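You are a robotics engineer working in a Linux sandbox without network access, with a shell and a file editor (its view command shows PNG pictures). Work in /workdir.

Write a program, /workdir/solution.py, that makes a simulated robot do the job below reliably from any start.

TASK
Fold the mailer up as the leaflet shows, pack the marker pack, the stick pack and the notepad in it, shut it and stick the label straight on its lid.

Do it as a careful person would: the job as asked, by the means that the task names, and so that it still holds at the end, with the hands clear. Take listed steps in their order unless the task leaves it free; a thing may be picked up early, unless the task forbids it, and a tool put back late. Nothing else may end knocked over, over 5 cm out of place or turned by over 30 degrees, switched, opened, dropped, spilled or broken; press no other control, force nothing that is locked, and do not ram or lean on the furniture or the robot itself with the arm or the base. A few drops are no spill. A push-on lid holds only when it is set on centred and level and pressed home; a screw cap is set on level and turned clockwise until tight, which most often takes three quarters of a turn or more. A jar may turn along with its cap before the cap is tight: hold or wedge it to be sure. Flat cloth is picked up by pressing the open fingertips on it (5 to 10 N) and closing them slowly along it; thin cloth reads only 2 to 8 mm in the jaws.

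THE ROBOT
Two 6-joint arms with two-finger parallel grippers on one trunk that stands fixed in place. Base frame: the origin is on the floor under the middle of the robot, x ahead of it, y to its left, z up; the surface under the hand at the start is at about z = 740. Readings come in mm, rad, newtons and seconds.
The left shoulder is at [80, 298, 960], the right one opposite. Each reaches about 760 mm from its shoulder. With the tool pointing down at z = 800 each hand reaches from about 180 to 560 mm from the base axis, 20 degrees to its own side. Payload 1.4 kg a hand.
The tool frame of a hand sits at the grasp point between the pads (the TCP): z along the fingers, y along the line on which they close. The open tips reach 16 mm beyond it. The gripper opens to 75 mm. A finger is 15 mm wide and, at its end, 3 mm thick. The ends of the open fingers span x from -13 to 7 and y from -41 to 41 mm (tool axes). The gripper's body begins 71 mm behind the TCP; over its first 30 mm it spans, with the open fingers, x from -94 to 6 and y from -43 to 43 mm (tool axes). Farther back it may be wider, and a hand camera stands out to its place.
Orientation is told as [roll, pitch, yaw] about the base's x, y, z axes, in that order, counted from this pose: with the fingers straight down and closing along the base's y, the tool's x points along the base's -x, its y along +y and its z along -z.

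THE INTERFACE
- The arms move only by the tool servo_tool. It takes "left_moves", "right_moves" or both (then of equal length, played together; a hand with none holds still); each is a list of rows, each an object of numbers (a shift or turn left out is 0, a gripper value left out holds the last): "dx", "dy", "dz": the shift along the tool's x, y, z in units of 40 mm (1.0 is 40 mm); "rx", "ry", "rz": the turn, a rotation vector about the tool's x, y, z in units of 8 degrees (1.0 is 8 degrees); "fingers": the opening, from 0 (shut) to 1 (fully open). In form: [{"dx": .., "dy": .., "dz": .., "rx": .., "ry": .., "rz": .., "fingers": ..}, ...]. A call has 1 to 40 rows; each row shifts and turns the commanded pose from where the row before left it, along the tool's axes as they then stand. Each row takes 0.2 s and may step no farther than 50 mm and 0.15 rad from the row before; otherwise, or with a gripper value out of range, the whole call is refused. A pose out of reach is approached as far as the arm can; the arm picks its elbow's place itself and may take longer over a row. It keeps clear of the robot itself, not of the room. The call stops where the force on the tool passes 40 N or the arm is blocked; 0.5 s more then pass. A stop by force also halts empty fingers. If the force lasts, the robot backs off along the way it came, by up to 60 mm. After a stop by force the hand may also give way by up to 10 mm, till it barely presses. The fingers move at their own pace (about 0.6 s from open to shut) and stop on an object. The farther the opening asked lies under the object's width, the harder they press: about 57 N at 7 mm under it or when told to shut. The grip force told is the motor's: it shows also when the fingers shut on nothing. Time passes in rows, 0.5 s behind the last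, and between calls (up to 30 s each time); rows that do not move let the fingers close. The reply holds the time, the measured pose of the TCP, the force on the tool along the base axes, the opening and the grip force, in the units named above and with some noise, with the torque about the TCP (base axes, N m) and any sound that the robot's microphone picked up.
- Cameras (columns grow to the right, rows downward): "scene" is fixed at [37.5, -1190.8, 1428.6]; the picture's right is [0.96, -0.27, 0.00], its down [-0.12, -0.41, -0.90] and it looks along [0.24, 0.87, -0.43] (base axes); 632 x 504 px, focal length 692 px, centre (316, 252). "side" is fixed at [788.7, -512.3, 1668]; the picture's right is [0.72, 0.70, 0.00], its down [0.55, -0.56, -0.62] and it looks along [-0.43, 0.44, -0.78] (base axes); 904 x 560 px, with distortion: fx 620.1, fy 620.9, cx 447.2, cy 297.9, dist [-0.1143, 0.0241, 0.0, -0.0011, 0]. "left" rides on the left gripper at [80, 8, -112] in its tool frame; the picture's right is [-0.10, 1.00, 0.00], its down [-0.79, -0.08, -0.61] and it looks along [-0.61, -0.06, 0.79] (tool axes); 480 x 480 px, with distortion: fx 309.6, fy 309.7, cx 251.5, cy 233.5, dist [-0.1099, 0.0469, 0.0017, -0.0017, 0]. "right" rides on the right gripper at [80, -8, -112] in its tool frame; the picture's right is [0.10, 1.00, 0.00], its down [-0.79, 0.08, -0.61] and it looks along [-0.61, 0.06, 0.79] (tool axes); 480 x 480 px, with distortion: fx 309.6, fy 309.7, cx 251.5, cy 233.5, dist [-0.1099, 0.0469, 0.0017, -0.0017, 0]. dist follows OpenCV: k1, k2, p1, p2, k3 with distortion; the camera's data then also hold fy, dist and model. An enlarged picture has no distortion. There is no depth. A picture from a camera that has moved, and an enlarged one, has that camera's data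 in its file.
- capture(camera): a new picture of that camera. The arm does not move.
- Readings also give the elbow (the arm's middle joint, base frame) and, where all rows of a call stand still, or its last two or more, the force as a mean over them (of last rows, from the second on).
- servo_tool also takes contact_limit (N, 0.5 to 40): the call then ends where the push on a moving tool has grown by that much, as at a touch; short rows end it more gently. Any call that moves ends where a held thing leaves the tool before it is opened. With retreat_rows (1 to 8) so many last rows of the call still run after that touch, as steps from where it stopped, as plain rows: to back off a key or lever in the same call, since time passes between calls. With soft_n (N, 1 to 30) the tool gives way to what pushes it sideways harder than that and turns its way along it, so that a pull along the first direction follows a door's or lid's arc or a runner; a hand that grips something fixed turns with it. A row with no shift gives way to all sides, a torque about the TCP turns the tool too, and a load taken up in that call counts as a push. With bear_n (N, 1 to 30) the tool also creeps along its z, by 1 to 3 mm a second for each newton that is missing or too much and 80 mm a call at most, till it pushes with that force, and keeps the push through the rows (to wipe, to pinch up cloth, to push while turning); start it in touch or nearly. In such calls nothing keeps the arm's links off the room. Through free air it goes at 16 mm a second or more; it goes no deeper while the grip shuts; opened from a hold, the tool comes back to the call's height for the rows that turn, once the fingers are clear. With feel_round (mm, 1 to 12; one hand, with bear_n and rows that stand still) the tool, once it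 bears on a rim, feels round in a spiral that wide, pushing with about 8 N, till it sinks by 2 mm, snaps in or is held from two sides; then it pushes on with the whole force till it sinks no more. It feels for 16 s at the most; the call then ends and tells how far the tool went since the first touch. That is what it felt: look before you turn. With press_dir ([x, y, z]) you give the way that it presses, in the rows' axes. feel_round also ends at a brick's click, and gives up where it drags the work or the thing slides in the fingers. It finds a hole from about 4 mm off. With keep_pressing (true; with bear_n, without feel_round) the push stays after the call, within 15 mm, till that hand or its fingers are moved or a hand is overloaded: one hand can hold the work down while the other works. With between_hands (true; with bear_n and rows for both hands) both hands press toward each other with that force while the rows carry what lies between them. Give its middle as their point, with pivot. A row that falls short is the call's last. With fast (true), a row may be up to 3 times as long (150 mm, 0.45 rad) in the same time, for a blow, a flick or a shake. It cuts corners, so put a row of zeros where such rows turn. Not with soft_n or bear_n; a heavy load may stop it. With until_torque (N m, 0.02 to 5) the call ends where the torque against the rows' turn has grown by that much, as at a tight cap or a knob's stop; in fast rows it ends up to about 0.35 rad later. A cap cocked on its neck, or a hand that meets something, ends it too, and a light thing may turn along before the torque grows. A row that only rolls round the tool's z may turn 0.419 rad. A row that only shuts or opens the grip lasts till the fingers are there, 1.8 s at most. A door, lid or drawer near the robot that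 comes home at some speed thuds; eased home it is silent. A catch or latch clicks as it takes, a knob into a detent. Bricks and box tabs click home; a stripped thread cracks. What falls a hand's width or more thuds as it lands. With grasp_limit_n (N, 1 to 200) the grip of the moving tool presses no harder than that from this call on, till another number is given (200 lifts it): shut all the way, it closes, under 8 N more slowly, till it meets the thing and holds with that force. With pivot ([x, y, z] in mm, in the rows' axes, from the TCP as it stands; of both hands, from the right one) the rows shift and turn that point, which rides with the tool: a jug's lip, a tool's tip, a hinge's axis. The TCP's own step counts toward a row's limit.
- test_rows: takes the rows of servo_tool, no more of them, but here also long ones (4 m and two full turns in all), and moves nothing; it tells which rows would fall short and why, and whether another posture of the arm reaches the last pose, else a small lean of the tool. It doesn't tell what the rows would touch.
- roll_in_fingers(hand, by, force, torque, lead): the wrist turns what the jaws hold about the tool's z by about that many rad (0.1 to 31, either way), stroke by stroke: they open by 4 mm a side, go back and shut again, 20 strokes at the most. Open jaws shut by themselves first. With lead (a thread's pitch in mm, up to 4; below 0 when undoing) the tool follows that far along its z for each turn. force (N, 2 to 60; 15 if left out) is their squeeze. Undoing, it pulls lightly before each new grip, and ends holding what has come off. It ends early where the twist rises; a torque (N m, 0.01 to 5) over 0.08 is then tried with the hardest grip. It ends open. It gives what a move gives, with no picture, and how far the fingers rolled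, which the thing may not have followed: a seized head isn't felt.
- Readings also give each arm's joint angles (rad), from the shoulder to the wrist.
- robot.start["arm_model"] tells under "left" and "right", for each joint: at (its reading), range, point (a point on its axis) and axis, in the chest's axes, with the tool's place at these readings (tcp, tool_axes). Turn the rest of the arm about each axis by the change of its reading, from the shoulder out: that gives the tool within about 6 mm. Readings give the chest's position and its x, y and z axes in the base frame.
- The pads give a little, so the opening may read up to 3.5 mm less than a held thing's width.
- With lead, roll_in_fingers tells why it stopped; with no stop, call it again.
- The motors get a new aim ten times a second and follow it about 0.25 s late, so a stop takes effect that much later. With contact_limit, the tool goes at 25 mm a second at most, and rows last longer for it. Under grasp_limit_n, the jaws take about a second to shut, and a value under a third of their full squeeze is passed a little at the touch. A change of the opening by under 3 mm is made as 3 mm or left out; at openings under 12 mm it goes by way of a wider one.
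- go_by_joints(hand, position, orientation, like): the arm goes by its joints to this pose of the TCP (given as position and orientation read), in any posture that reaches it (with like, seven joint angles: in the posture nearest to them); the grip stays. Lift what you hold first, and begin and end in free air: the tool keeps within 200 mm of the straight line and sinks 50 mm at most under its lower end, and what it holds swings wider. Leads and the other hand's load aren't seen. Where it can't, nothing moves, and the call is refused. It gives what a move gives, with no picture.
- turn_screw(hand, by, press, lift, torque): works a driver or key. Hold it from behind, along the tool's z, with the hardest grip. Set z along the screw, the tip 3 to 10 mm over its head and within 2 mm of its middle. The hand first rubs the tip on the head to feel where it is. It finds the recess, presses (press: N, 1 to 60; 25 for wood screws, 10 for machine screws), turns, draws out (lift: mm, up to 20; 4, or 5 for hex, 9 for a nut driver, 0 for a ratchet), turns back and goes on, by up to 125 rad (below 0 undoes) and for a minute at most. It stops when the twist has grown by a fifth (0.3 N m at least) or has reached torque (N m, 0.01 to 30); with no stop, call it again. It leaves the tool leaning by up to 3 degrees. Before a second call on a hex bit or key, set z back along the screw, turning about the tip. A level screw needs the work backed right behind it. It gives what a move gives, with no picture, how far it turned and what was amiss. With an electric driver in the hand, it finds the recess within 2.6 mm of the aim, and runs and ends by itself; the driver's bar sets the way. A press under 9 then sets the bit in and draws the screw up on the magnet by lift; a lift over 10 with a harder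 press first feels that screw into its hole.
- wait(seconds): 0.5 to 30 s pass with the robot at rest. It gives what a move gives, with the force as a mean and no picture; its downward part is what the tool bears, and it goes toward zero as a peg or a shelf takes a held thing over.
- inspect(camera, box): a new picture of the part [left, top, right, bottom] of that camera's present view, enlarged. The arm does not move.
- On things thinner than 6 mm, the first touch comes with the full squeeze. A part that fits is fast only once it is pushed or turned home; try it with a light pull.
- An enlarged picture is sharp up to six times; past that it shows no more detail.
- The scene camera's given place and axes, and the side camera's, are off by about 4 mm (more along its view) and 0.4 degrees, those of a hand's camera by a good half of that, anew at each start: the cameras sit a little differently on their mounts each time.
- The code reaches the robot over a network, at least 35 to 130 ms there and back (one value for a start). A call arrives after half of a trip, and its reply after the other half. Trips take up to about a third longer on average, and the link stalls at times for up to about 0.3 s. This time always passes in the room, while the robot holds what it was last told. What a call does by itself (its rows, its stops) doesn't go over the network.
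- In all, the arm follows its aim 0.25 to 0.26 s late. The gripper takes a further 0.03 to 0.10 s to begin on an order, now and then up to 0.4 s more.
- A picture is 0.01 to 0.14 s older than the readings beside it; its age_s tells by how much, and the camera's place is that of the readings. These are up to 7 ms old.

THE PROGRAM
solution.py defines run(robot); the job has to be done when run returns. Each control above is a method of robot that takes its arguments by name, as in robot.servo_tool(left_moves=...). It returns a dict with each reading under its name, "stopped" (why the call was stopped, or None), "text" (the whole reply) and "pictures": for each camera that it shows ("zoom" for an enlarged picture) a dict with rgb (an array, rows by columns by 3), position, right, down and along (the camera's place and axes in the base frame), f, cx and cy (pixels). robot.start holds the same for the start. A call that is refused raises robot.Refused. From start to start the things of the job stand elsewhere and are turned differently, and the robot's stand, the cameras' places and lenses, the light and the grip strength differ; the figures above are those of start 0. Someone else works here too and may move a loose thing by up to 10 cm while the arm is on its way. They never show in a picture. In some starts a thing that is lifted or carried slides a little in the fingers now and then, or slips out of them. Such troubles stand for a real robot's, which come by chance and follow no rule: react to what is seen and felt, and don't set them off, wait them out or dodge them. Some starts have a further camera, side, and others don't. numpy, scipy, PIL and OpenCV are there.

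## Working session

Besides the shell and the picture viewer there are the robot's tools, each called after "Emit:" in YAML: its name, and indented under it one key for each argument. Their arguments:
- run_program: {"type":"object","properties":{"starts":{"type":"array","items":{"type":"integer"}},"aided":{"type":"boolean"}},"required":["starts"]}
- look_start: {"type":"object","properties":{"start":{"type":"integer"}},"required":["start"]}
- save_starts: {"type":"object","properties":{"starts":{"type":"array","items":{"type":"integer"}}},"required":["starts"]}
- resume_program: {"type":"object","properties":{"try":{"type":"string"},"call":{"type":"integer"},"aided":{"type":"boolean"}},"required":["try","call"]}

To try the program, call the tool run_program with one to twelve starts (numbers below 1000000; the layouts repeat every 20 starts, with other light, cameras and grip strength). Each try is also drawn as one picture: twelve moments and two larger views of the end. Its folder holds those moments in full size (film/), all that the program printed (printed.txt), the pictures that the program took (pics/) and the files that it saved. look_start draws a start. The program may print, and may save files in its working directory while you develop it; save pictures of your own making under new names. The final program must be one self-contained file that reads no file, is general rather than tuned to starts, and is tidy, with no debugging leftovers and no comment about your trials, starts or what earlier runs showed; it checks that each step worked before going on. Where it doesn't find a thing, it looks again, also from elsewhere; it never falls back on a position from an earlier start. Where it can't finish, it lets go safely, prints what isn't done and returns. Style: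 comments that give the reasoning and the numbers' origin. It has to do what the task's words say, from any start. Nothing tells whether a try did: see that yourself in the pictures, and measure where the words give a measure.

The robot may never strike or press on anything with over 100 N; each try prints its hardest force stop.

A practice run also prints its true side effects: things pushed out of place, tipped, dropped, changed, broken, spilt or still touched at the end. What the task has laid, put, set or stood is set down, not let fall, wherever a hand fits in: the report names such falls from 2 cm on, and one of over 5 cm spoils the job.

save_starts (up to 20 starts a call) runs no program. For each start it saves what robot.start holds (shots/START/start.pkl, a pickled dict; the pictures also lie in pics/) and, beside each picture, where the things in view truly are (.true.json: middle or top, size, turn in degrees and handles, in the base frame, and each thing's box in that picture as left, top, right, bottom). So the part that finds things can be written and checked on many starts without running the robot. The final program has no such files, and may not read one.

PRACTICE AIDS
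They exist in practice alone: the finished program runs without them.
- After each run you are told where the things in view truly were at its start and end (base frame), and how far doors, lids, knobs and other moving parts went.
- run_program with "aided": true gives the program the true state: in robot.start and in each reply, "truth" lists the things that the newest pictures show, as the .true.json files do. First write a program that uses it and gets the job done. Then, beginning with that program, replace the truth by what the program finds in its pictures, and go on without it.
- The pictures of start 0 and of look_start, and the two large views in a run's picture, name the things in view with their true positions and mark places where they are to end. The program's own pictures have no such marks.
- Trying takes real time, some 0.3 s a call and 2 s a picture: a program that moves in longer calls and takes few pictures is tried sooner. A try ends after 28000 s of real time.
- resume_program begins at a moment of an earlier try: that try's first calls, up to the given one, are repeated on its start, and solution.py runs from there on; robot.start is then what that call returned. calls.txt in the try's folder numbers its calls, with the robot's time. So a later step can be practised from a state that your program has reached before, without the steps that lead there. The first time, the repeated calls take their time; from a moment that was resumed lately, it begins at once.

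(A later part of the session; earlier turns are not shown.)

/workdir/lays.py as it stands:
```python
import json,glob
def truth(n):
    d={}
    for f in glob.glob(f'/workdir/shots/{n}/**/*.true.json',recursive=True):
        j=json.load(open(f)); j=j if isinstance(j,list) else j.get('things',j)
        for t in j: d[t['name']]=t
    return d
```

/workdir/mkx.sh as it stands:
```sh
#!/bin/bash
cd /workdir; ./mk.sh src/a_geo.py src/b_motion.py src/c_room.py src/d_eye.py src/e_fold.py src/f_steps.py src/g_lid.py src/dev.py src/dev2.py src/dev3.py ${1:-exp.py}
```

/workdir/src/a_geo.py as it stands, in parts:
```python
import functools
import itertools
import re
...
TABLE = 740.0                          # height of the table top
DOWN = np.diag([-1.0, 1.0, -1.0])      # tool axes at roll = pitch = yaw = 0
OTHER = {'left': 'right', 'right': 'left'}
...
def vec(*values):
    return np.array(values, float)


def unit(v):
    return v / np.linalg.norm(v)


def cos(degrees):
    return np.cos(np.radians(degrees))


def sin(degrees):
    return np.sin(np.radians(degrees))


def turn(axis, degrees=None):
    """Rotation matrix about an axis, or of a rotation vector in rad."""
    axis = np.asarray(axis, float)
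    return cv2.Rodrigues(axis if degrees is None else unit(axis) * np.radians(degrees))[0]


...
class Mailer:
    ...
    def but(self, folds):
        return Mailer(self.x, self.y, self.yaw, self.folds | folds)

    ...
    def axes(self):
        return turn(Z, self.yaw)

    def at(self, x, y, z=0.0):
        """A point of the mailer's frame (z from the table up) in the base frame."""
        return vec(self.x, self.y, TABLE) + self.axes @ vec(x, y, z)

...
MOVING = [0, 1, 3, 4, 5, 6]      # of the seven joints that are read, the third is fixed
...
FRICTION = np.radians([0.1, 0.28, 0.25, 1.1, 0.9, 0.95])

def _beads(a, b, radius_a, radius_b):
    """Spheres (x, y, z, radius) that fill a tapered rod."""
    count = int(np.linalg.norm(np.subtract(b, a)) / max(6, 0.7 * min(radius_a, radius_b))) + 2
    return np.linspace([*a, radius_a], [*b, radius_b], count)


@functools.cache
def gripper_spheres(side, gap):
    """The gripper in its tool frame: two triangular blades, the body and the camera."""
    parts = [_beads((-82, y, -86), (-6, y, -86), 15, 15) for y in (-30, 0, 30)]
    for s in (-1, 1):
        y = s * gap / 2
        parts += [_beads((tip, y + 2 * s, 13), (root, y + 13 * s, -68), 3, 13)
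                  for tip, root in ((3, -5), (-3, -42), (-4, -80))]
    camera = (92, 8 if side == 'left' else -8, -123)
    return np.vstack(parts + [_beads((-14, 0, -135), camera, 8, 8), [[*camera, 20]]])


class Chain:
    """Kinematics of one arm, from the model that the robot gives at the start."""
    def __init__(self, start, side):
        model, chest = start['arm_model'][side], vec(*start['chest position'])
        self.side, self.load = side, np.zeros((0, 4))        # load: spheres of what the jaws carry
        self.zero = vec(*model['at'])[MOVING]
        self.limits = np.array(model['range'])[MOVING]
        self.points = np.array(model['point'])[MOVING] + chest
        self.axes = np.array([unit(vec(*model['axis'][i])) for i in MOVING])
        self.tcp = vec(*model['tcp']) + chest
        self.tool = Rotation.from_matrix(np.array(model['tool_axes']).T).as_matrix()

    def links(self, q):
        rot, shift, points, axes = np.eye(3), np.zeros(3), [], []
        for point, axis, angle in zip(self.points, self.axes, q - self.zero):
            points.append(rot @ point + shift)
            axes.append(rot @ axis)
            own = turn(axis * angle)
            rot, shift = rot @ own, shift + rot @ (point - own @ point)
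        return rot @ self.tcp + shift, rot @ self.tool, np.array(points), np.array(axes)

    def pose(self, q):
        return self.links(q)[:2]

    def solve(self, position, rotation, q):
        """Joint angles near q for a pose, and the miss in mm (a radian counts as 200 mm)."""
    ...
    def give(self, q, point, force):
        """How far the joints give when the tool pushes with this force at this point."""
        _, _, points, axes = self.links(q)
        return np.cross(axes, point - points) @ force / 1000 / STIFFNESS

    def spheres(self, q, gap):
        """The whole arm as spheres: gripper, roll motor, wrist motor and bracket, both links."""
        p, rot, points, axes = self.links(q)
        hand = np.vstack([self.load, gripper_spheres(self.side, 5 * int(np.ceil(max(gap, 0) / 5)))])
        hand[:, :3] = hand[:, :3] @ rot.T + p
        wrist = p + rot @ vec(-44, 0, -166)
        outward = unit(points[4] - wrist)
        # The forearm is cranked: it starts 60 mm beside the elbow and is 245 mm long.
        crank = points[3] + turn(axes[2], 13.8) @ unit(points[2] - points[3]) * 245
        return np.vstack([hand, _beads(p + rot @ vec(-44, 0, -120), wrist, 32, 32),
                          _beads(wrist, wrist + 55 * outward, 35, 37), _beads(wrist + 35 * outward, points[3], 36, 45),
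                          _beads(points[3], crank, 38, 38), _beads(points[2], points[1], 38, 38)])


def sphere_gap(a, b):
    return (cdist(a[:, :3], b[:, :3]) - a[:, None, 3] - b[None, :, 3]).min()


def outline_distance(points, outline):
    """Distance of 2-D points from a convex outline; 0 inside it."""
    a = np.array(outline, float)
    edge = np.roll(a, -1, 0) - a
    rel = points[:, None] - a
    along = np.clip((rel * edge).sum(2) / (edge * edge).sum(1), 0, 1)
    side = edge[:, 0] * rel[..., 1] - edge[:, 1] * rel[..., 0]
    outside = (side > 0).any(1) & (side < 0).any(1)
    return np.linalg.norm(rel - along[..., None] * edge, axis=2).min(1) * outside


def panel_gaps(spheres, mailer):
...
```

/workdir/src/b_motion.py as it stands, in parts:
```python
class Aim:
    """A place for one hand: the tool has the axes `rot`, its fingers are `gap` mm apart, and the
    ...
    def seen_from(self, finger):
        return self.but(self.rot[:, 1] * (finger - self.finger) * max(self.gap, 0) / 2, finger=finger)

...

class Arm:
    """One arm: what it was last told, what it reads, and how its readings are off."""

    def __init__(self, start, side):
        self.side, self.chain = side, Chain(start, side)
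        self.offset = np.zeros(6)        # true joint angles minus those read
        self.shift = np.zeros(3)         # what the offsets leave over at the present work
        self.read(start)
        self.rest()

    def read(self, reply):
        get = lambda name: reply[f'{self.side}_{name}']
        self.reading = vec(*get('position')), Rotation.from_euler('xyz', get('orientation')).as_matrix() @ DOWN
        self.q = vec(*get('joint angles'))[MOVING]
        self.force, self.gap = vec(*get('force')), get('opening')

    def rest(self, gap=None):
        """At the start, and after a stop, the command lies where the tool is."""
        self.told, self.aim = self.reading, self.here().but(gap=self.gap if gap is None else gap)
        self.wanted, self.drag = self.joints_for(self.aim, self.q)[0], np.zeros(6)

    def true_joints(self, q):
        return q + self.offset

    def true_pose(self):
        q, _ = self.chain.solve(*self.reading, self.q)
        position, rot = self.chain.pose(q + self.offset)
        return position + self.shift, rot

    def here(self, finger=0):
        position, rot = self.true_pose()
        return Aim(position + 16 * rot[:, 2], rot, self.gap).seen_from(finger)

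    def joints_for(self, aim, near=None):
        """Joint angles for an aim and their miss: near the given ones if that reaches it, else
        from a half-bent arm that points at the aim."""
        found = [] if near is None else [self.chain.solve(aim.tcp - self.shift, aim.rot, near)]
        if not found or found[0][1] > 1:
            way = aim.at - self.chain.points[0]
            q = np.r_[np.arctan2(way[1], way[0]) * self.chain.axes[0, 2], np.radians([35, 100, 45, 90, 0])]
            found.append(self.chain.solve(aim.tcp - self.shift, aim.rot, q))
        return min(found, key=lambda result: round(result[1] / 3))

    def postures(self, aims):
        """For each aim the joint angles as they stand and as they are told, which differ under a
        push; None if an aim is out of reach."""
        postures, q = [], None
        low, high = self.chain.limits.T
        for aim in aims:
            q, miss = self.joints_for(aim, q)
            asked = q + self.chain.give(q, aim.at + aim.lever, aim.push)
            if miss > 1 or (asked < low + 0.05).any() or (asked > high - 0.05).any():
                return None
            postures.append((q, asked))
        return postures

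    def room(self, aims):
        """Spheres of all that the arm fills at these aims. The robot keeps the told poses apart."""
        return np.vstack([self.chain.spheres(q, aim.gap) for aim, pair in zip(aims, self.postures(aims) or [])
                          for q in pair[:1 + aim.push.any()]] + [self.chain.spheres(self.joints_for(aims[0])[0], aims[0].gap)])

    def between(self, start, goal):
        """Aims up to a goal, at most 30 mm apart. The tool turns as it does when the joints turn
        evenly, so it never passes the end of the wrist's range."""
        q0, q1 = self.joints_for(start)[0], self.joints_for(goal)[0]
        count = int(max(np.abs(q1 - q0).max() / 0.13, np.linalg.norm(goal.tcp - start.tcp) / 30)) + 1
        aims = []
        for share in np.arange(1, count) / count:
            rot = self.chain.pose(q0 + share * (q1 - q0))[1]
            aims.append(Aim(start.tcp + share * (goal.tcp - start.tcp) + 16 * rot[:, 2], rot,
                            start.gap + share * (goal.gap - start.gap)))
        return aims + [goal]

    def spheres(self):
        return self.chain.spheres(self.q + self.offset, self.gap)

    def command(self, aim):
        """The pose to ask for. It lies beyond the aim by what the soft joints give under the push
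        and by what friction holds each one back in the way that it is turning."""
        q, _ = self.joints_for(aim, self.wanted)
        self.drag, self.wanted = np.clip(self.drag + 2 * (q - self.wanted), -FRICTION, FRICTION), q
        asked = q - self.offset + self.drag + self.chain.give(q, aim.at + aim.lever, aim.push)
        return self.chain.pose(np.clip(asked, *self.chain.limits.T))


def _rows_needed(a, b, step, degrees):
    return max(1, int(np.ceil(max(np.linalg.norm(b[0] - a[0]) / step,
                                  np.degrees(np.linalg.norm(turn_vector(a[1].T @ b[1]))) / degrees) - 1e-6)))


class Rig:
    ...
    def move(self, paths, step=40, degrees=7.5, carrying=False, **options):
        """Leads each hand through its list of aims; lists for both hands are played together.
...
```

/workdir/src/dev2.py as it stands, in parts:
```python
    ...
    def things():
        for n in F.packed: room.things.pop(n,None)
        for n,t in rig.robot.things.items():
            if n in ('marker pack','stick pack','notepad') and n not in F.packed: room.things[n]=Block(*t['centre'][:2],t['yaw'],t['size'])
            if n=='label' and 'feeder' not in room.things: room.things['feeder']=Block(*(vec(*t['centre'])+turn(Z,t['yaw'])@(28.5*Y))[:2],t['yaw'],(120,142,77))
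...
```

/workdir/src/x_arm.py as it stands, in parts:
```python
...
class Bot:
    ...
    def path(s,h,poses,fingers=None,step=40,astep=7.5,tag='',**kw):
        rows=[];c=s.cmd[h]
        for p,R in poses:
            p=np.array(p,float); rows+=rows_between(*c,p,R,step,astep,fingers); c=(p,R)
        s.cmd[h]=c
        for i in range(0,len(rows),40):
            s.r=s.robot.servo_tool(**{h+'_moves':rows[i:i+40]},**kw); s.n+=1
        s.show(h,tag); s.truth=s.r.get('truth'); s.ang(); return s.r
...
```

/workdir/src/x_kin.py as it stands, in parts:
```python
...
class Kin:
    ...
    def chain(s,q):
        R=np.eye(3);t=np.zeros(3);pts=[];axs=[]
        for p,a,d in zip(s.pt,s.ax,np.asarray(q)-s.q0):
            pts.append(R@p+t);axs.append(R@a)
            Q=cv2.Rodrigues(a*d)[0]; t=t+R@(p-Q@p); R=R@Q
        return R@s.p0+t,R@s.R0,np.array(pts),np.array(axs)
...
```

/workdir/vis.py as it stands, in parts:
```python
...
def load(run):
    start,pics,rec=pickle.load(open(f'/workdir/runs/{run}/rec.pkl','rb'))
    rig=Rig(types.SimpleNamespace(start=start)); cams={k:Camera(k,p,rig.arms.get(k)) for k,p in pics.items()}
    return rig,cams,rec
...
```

View /workdir/v/a.png

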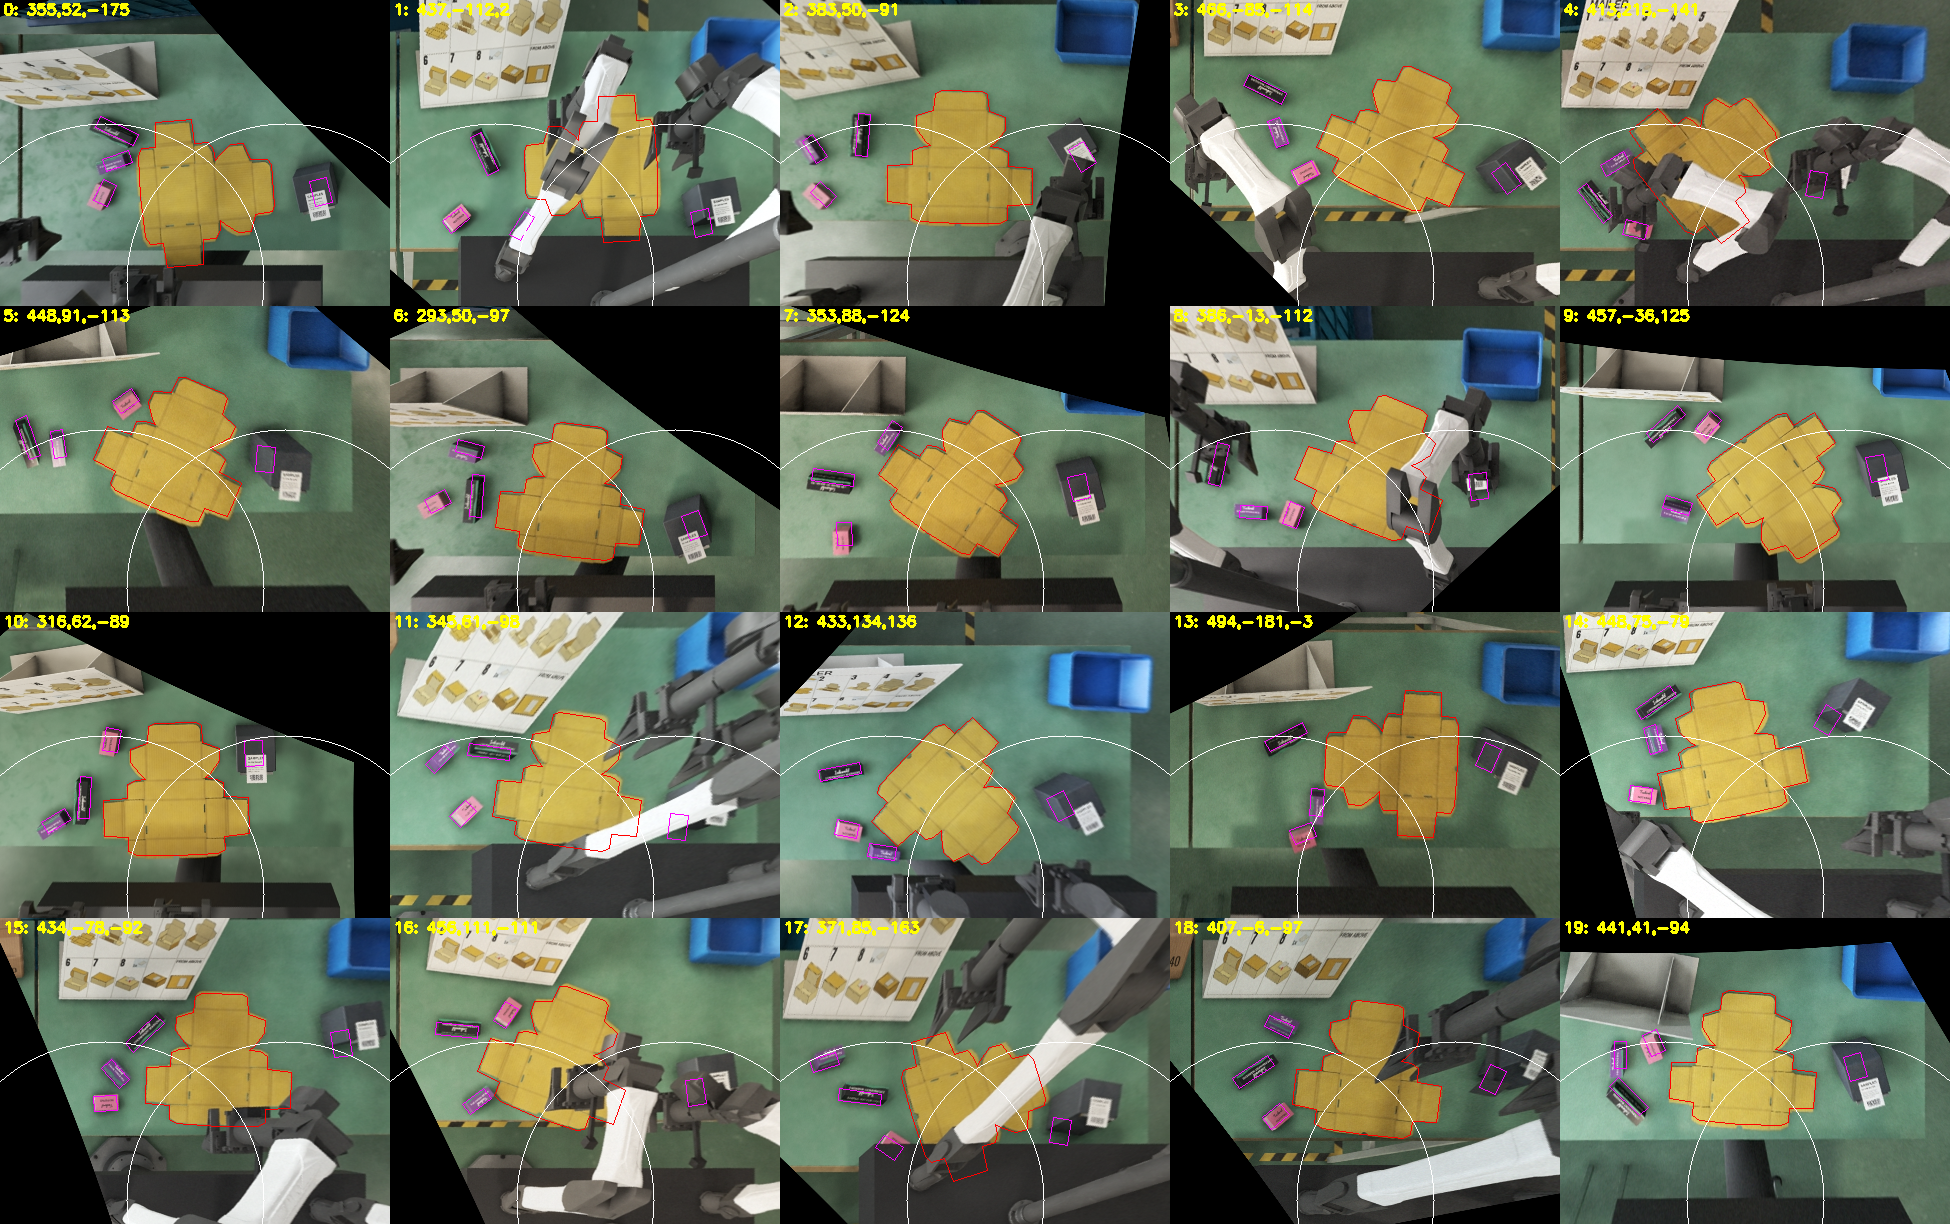

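```bash
cd /workdir; mkdir -p old; cp -r src old/src_ctx8; python3 - <<'EOF'
import re
p='src/a_geo.py'; s=open(p).read()
s=s.replace("import functools\n","import copy\nimport functools\n")
s=s.replace("""        self.side, self.load = side, np.zeros((0, 4))        # load: spheres of what the jaws carry
""","""        self.side = side
""")
s=s.replace("""    def links(self, q):
""",'''    def off_by(self, error):
        """The arm as it truly is: six offsets of the joints, then a shift and a turn of its foot."""
        true, rot, foot = copy.copy(self), turn(error[9:]), self.points[0]
        true.points, true.tcp = ((points - foot) @ rot.T + foot + error[6:9] for points in (self.points, self.tcp))
        true.zero, true.axes, true.tool = self.zero - error[:6], self.axes @ rot.T, rot @ self.tool
        return true

    def links(self, q):
''')
s=s.replace('''    def spheres(self, q, gap):
        """The whole arm as spheres: gripper, roll motor, wrist motor and bracket, both links."""''','''    def spheres(self, q, gap, load):
        """The whole arm as spheres: load, gripper, roll motor, wrist motor and bracket, both links."""''')
s=s.replace("np.vstack([self.load, gripper_spheres","np.vstack([load, gripper_spheres")
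s=s.replace('''def outline_distance(''','''def arms_gap(a, b):
    """The gap between two arms, each given as (true spheres, spheres as read). The robot stops a
    move that would bring the latter within some 15 mm of each other."""
    return min(sphere_gap(a[0], b[0]), sphere_gap(a[1], b[1]) - 15)


def outline_distance(''')
open(p,'w').write(s)

p='src/b_motion.py'; s=open(p).read()
a=s.index('class Arm:'); b=s.index('def _rows_needed')
s=s[:a]+'''class Arm:
    """One arm: what it was last told, what it reads, and how its readings are off."""

    def __init__(self, start, side):
        self.side, self.chain = side, Chain(start, side)
        self.error, self.true = np.zeros(12), self.chain
        self.load = np.zeros((0, 4))        # spheres of what the jaws carry, in the tool's frame
        self.read(start)
        self.rest()

    def read(self, reply):
        get = lambda name: reply[f'{self.side}_{name}']
        self.reading = vec(*get('position')), Rotation.from_euler('xyz', get('orientation')).as_matrix() @ DOWN
        self.q = self.chain.solve(*self.reading, vec(*get('joint angles'))[MOVING])[0]
        self.force, self.gap = vec(*get('force')), get('opening')

    def rest(self, gap=None):
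        """At the start, and after a stop, the command lies where the tool is."""
        self.told, self.aim = self.reading, self.aim_at(self.q, self.gap if gap is None else gap)
        self.wanted, self.drag = self.q, np.zeros(6)

    def correct(self, play=np.zeros(6)):
        """Takes up the errors found so far, and what the joints are off by at the present work."""
        self.true = self.chain.off_by(self.error + np.r_[play, np.zeros(6)])
        self.aim = self.aim_at(self.wanted, self.aim.gap).but(push=self.aim.push, lever=self.aim.lever)

    def aim_at(self, q, gap):
        position, rot = self.true.pose(q)
        return Aim(position + 16 * rot[:, 2], rot, gap)

    def here(self, finger=0):
        return self.aim_at(self.q, self.gap).seen_from(finger)

    def joints_for(self, aim, near=None):
        """Joint angles for an aim and their miss: near the given ones if that reaches it, else
        from a half-bent arm that points at the aim."""
        found = [] if near is None else [self.true.solve(aim.tcp, aim.rot, near)]
        if not found or found[0][1] > 1:
            way = aim.at - self.true.points[0]
            q = np.r_[np.arctan2(way[1], way[0]) * self.true.axes[0, 2], np.radians([35, 100, 45, 90, 0])]
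            found.append(self.true.solve(aim.tcp, aim.rot, q))
        return min(found, key=lambda result: round(result[1] / 3))

    def bulks(self, aims):
        """For each aim what the arm fills, as (true spheres, spheres as read and as told); None
        where the aim is out of reach."""
        q, (low, high) = None, self.chain.limits.T
        for aim in aims:
            q, miss = self.joints_for(aim, q)
            asked = q + self.true.give(q, aim.at + aim.lever, aim.push)
            within = miss < 1 and (asked > low + 0.04).all() and (asked < high - 0.04).all()
            yield self.bulk(q, aim.gap, *[asked][:int(aim.push.any())]) if within else None

    def bulk(self, q, gap, *asked):
        return (self.true.spheres(q, gap, self.load),
                np.vstack([self.chain.spheres(own, gap, self.load[:0]) for own in (q, *asked)]))

    def sweep(self, aims=()):
        """All that the arm fills at these aims, or else where it now is."""
        bulks = [bulk for bulk in self.bulks(aims) if bulk] or [self.bulk(self.q, self.gap)]
        return tuple(np.vstack(part) for part in zip(*bulks))

    def reaches(self, aims):
        return all(self.bulks(aims))

    def between(self, start, goal):
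        """Aims up to a goal, at most 30 mm apart. The tool turns as it does when the joints turn
        evenly, so it never passes the end of the wrist's range."""
        q0, q1 = self.joints_for(start)[0], self.joints_for(goal)[0]
        count = int(max(np.abs(q1 - q0).max() / 0.13, np.linalg.norm(goal.tcp - start.tcp) / 30)) + 1
        aims = []
        for share in np.arange(1, count) / count:
            rot = self.true.pose(q0 + share * (q1 - q0))[1]
            aims.append(Aim(start.tcp + share * (goal.tcp - start.tcp) + 16 * rot[:, 2], rot,
                            start.gap + share * (goal.gap - start.gap)))
        return aims + [goal]

    def command(self, aim):
        """The pose to ask for. It lies beyond the aim by what the soft joints give under the push
        and by what friction holds each one back in the way that it is turning."""
        q, _ = self.joints_for(aim, self.wanted)
        self.drag, self.wanted = np.clip(self.drag + 2 * (q - self.wanted), -FRICTION, FRICTION), q
        asked = q + self.drag + self.true.give(q, aim.at + aim.lever, aim.push)
        return self.chain.pose(np.clip(asked, *self.chain.limits.T))


'''+s[b:]
open(p,'w').write(s)
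EOF
python3 - <<'EOF'
import sys; sys.path.insert(0,'/workdir')
from lays import truth
for n in range(20):
    t=truth(n); print(n,' | '.join('%s %d,%d,%d'%(k[:3],*t[k]['centre'][:2],t[k]['yaw']) for k in ('mailer','marker pack','stick pack','notepad') if k in t))
print([k for k in t if not k.startswith('mailer ')])
EOF
```

```text
0 mai 355,52,-175 | mar 563,260,-115 | sti 463,258,108 | not 357,299,-25
1 mai 437,-112,2 | mar 487,335,25 | sti 247,209,148 | not 266,430,-51
2 mai 383,50,-91 | mar 549,373,176 | sti 503,534,-147 | not 352,505,48
3 mai 466,-85,-114 | mar 701,332,63 | sti 558,290,19 | not 425,200,117
4 mai 413,218,-141 | mar 323,533,-141 | sti 453,467,-58 | not 234,398,-104
5 mai 448,91,-113 | mar 561,557,20 | sti 541,455,9 | not 684,229,-54
6 mai 293,50,-97 | mar 367,360,-5 | sti 522,384,75 | not 349,489,118
7 mai 353,88,-124 | mar 428,473,82 | sti 569,283,-34 | not 240,435,2
8 mai 386,-13,-112 | mar 471,487,167 | sti 312,372,-93 | not 303,237,-21
9 mai 457,-36,125 | mar 607,297,131 | sti 335,258,-106 | not 605,156,139
10 mai 316,62,-89 | mar 381,367,177 | sti 303,461,122 | not 573,277,-10
11 mai 345,61,-98 | mar 533,319,-98 | sti 509,485,-46 | not 327,407,-45
12 mai 433,134,136 | mar 467,450,-79 | sti 200,309,-99 | not 276,427,-102
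13 mai 494,-181,-3 | mar 583,262,-63 | sti 366,160,176 | not 261,206,-70
14 mai 448,75,-79 | mar 699,331,-55 | sti 575,340,-163 | not 391,382,-98
15 mai 434,-78,-92 | mar 614,168,-47 | sti 480,265,-138 | not 381,298,92
16 mai 456,111,-111 | mar 626,427,85 | sti 388,360,128 | not 677,264,146
17 mai 371,85,-163 | mar 402,383,83 | sti 519,501,-72 | not 234,285,57
18 mai 407,-6,-97 | mar 486,372,124 | sti 638,286,-115 | not 339,298,-50
19 mai 441,41,-94 | mar 404,420,45 | sti 544,448,0 | not 583,337,23
['mailer', 'marker pack', 'stick pack', 'notepad', 'label']
```

```bash
cd /workdir; python3 - <<'EOF'
import pickle,numpy as np,cv2
start,pics,rec=pickle.load(open('runs/081_start2/rec.pkl','rb'))
for r in rec[:2]:
    print(r['cam'],{k:v for k,v in r['pic'].items() if k!='png'},cv2.imdecode(r['pic']['png'],1).shape); print(pics[r['cam']])
EOF
cat mk.sh sheet.py; cat runs/081_start2/calls.txt | tail -3; ls runs/081_start2; du -sh runs; df -h /workdir | tail -1
```

```text
scene {'position': array([ 206.9, 1035.1, 1076. ]), 'right': array([-0.9594, -0.2821,  0.    ]), 'down': array([-0.0825,  0.2807, -0.9563]), 'along': array([ 0.2698, -0.9174, -0.2925]), 'f': 1024.0, 'cx': 285.9, 'cy': 230.9, 'age_s': 0.066} (504, 632, 3)
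{'position': array([ 206.9, 1035.1, 1076. ]), 'right': array([-0.9594, -0.2821,  0.    ]), 'down': array([-0.0825,  0.2807, -0.9563]), 'along': array([ 0.2698, -0.9174, -0.2925]), 'f': 510.0, 'cx': 316.0, 'cy': 252.0, 'age_s': 0.122}
side {'position': array([ 335.9, -481.8, 1721.3]), 'right': array([ 0.9952, -0.098 ,  0.    ]), 'down': array([-0.0851, -0.8639, -0.4964]), 'along': array([ 0.0487,  0.494 , -0.8681]), 'f': 1512.1, 'cx': 348.7, 'cy': 258.4, 'age_s': 0.113} (564, 904, 3)
{'position': array([ 335.9, -481.8, 1721.3]), 'right': array([ 0.9952, -0.098 ,  0.    ]), 'down': array([-0.0851, -0.8639, -0.4964]), 'along': array([ 0.0487,  0.494 , -0.8681]), 'f': 499.9, 'cx': 447.2, 'cy': 297.9, 'fy': 500.5, 'dist': array([-0.1143,  0.0241,  0.    , -0.0011,  0.    ]), 'model': 'radial', 'age_s': 0.069}
#!/bin/bash
cat "$@" > /workdir/solution.py && python3 -m py_compile /workdir/solution.py && echo built
import sys,glob
from PIL import Image, ImageDraw
def sheet(files,cols,w,out='v/a.png'):
    ims=[Image.open(f).convert('RGB') if isinstance(f,str) else Image.fromarray(f) for f in files]
    h=max(int(w*i.size[1]/i.size[0]) for i in ims)
    W=Image.new('RGB',(cols*w,-(-len(ims)//cols)*h))
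    for k,i in enumerate(ims):
        j=i.resize((w,int(w*i.size[1]/i.size[0])),Image.LANCZOS)
        ImageDraw.Draw(j).text((3,3),files[k].split('/')[-1][:-4] if isinstance(files[k],str) else str(k),fill=(255,0,0))
        W.paste(j,((k%cols)*w,(k//cols)*h))
    W.save(out)
if __name__=='__main__': sheet(sys.argv[3:],int(sys.argv[1]),int(sys.argv[2]))
92 153.0 s servo_tool
93 153.0 s capture
94 157.3 s servo_tool
calls.txt
film
film.png
log.txt
pics
printed.txt
rec.pkl
solution.py
732M	runs
/dev/vda        252G  2.5G   79G   3% /
```

```bash
cd /workdir; python3 - <<'EOF'
p='src/a_geo.py'; s=open(p).read()
s=s.replace("""_beads(points[3], crank, 38, 38), _beads(points[2], points[1], 38, 38)])""","""_beads(points[3], crank, 38, 38), _beads(points[2], (points[1] + points[2]) / 2, 38, 38)])""")
s=s.replace("wrist motor and bracket, both links.","wrist motor and bracket, forearm, elbow.")
s=s.replace('''@functools.cache
def gripper_spheres(side, gap):
    """The gripper in its tool frame: two triangular blades, the body and the camera."""''','''@functools.cache
def gripper_spheres(gap):
    """The gripper in its tool frame: the body and two triangular blades."""''')
s=s.replace('''    camera = (92, 8 if side == 'left' else -8, -123)
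    return np.vstack(parts + [_beads((-14, 0, -135), camera, 8, 8), [[*camera, 20]]])
''','''    return np.vstack(parts)
''')
s=s.replace("""        self.side = side
        self.zero""","""        camera = (92, 8 if side == 'left' else -8, -123)
        self.behind = np.vstack([_beads((-14, 0, -135), camera, 8, 8), [[*camera, 20]],     # camera and roll motor
                                 _beads((-44, 0, -120), (-44, 0, -166), 32, 32)])
        self.zero""")
s=s.replace("""        hand = np.vstack([load, gripper_spheres(self.side, 5 * int(np.ceil(max(gap, 0) / 5)))])
        hand[:, :3] = hand[:, :3] @ rot.T + p
""","""        hand = placed(np.vstack([load, gripper_spheres(5 * int(np.ceil(max(gap, 0) / 5))), self.behind]), p, rot)
""")
s=s.replace("""np.vstack([hand, _beads(p + rot @ vec(-44, 0, -120), wrist, 32, 32),
                          _beads(wrist, wrist + 55 * outward, 35, 37), _beads(wrist + 35 * outward, points[3], 36, 45),""","""np.vstack([hand, _beads(wrist, wrist + 55 * outward, 35, 37), _beads(wrist + 35 * outward, points[3], 36, 45),""")
s=s.replace('''def _beads(a, b, radius_a, radius_b):
    """Spheres (x, y, z, radius) that fill a tapered rod."""
    count = int(np.linalg.norm(np.subtract(b, a)) / max(6, 0.7 * min(radius_a, radius_b))) + 2
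    return np.linspace([*a, radius_a], [*b, radius_b], count)
''','''def _beads(a, b, radius_a, radius_b):
    """Spheres (x, y, z, radius) that fill a tapered rod."""
    a, b = vec(*a, radius_a), vec(*b, radius_b)
    count = int(np.linalg.norm(b[:3] - a[:3]) / max(6, 0.7 * min(radius_a, radius_b))) + 1
    return a + np.arange(count + 1)[:, None] / count * (b - a)


def placed(spheres, position, rot):
    return np.column_stack([spheres[:, :3] @ rot.T + position, spheres[:, 3]])
''')
open(p,'w').write(s)
EOF
cat > src/c_room.py <<'EOF'


# ------------------------------------------------------- finding room to move

CHEST = (130, 370, 870, 930)      # the plate that carries the arms: front, half width, bottom, top
CELL = 5.0                        # mm a cell of the map of the table
MAP = np.stack(np.meshgrid(np.arange(0, 1000, CELL), np.arange(-800, 800, CELL), TABLE, indexing='ij'), -1)[:, :, 0]


def tool_axes(closing, pointing):
    z = unit(pointing)
    y = unit(closing - z * (closing @ z))
    return np.column_stack([np.cross(y, z), y, z])


def leaning(toward, degrees):
    """A direction that points down and leans by so many degrees toward a level one."""
    return sin(degrees) * toward - cos(degrees) * Z


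def on_map(values, points):
    cells = np.rint((points[..., :2] - MAP[0, 0, :2]) / CELL).astype(int)
    return values[np.clip(cells[..., 0], 0, len(values) - 1), np.clip(cells[..., 1], 0, values.shape[1] - 1)]


class Room:
    """What stands on the table, and ways for an arm between it."""

    def __init__(self, rig):
        self.rig = rig
        self.box = None
        self.things = {}        # name -> Block
        self.clutter = np.full(MAP.shape[:2], 1000.0)     # how far each cell is from anything else
        self.holding = {}       # side -> the aim at which that hand holds the mailer

    def gap(self, spheres, boxes):
        """The least distance of an arm from the table, the things and the mailer in each of these
        states. Clutter counts as 300 mm high."""
        gaps, low = [(spheres[:, 2] - spheres[:, 3]).min() - TABLE], spheres[spheres[:, 2] < TABLE + 330]
        if len(low):
            gaps += [min(panel_gaps(low, box).values()) for box in boxes if box]
            gaps += [thing.gap(low) for thing in self.things.values()]
            gaps.append((on_map(self.clutter, low) - low[:, 3]).min() + 10)
        return min(gaps)

    def clearance(self, side, aims, boxes=(), other=None, touching=45, floor=-np.inf):
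        """The least gap at these aims, the last mm of the fingers aside; -inf out of reach. The
        count ends early once it is under the floor."""
        least = np.inf
        for aim, bulk in zip(aims, self.rig.arms[side].bulks(aims)):
            if bulk is None:
                return -np.inf
            spheres, (x, y, z, r) = bulk[0], np.vstack(bulk).T
            chest = np.linalg.norm(np.maximum(0, [x - CHEST[0], abs(y) - CHEST[1], CHEST[2] - z, z - CHEST[3]]), axis=0) - r
            if touching:
                spheres = spheres[(spheres[:, :3] - aim.at) @ aim.rot[:, 2] < -touching]
            least = min(least, chest.min(), self.gap(spheres, [aim.box] if aim.box and touching else boxes),
                        np.inf if other is None else arms_gap(bulk, other))
            if least < floor:
                break
        return least

    def best(self, side, plans, boxes=(), other=None, enough=np.inf, **options):
        """Of several lists of aims for one job, the first with enough room or else the one with the most."""
        best = plans[0], -np.inf
        for plan in plans:
            room = self.clearance(side, plan, boxes, other, floor=best[1], **options)
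            if room > best[1]:
                best = plan, room
            if room >= enough:
                break
        return best

    def park(self, side, gap=None):
        """A place out to the hand's own side, above all that stands on the table."""
        return Aim((290, 330 if side == 'left' else -330, TABLE + 190), DOWN, self.rig.arms[side].aim.gap if gap is None else gap)

    def make_way(self, side, aims):
        """Parks the other hand, unless it holds the mailer, if it is near these aims."""
        other = OTHER[side]
        if other not in self.holding and arms_gap(self.rig.arms[side].sweep(aims), self.rig.arms[other].sweep()) < 20:
            self.travel(other, self.park(other), make_way=False)

    def travel(self, side, goal, margin=14, make_way=True, **options):
        """Takes a hand through free air to a goal: straight, over the top or by way of its own
        side, whichever comes first with that margin; else by the best of some chance detours."""
        arm, chance = self.rig.arms[side], np.random.default_rng(0)
        arm.correct()
        start, park = arm.aim.but(push=0 * Z), self.park(side, goal.gap)
        if make_way:
            self.make_way(side, arm.between(start, goal))
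        up = lambda aim, height: aim.but(max(0, TABLE + height - aim.at[2]) * Z)
        front = lambda aim: aim.but(-60 * X + 30 * Z)
        near = lambda aim: aim.but(chance.normal(0, 45, 3) - chance.uniform(0, 90) * aim.rot[:, 2])
        ways = [[], [up(start, 90), up(goal, 90)], [up(start, 150), up(goal, 150)], [front(start), front(goal)],
                [park], [up(start, 130), park, up(goal, 130)], [front(start), park, front(goal)],
                [up(start, 270), up(goal, 270)], [park, up(goal, 270)], [up(start, 270), park]]
        ways += [[near(start), *[near(park)] * (i % 2), near(goal)] for i in range(40)]
        others, best = self.rig.arms[OTHER[side]].sweep(), (-np.inf, None)
        enough = min(margin, *[self.clearance(side, [aim], [self.box], others, 0) - 2 for aim in (start, goal)])
        for way in ways:
            if best[1] is None or arm.reaches(way):
                path = [aim for a, b in zip([start] + way, way + [goal]) for aim in arm.between(a, b)]
                room = self.clearance(side, path, [self.box], others, 0, best[0])
                if room > best[0] or best[1] is None:
                    best = room, path
                if room >= enough:
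                    break
        return self.rig.move({side: best[1]}, **options)
EOF
```

```text
(no output)
```

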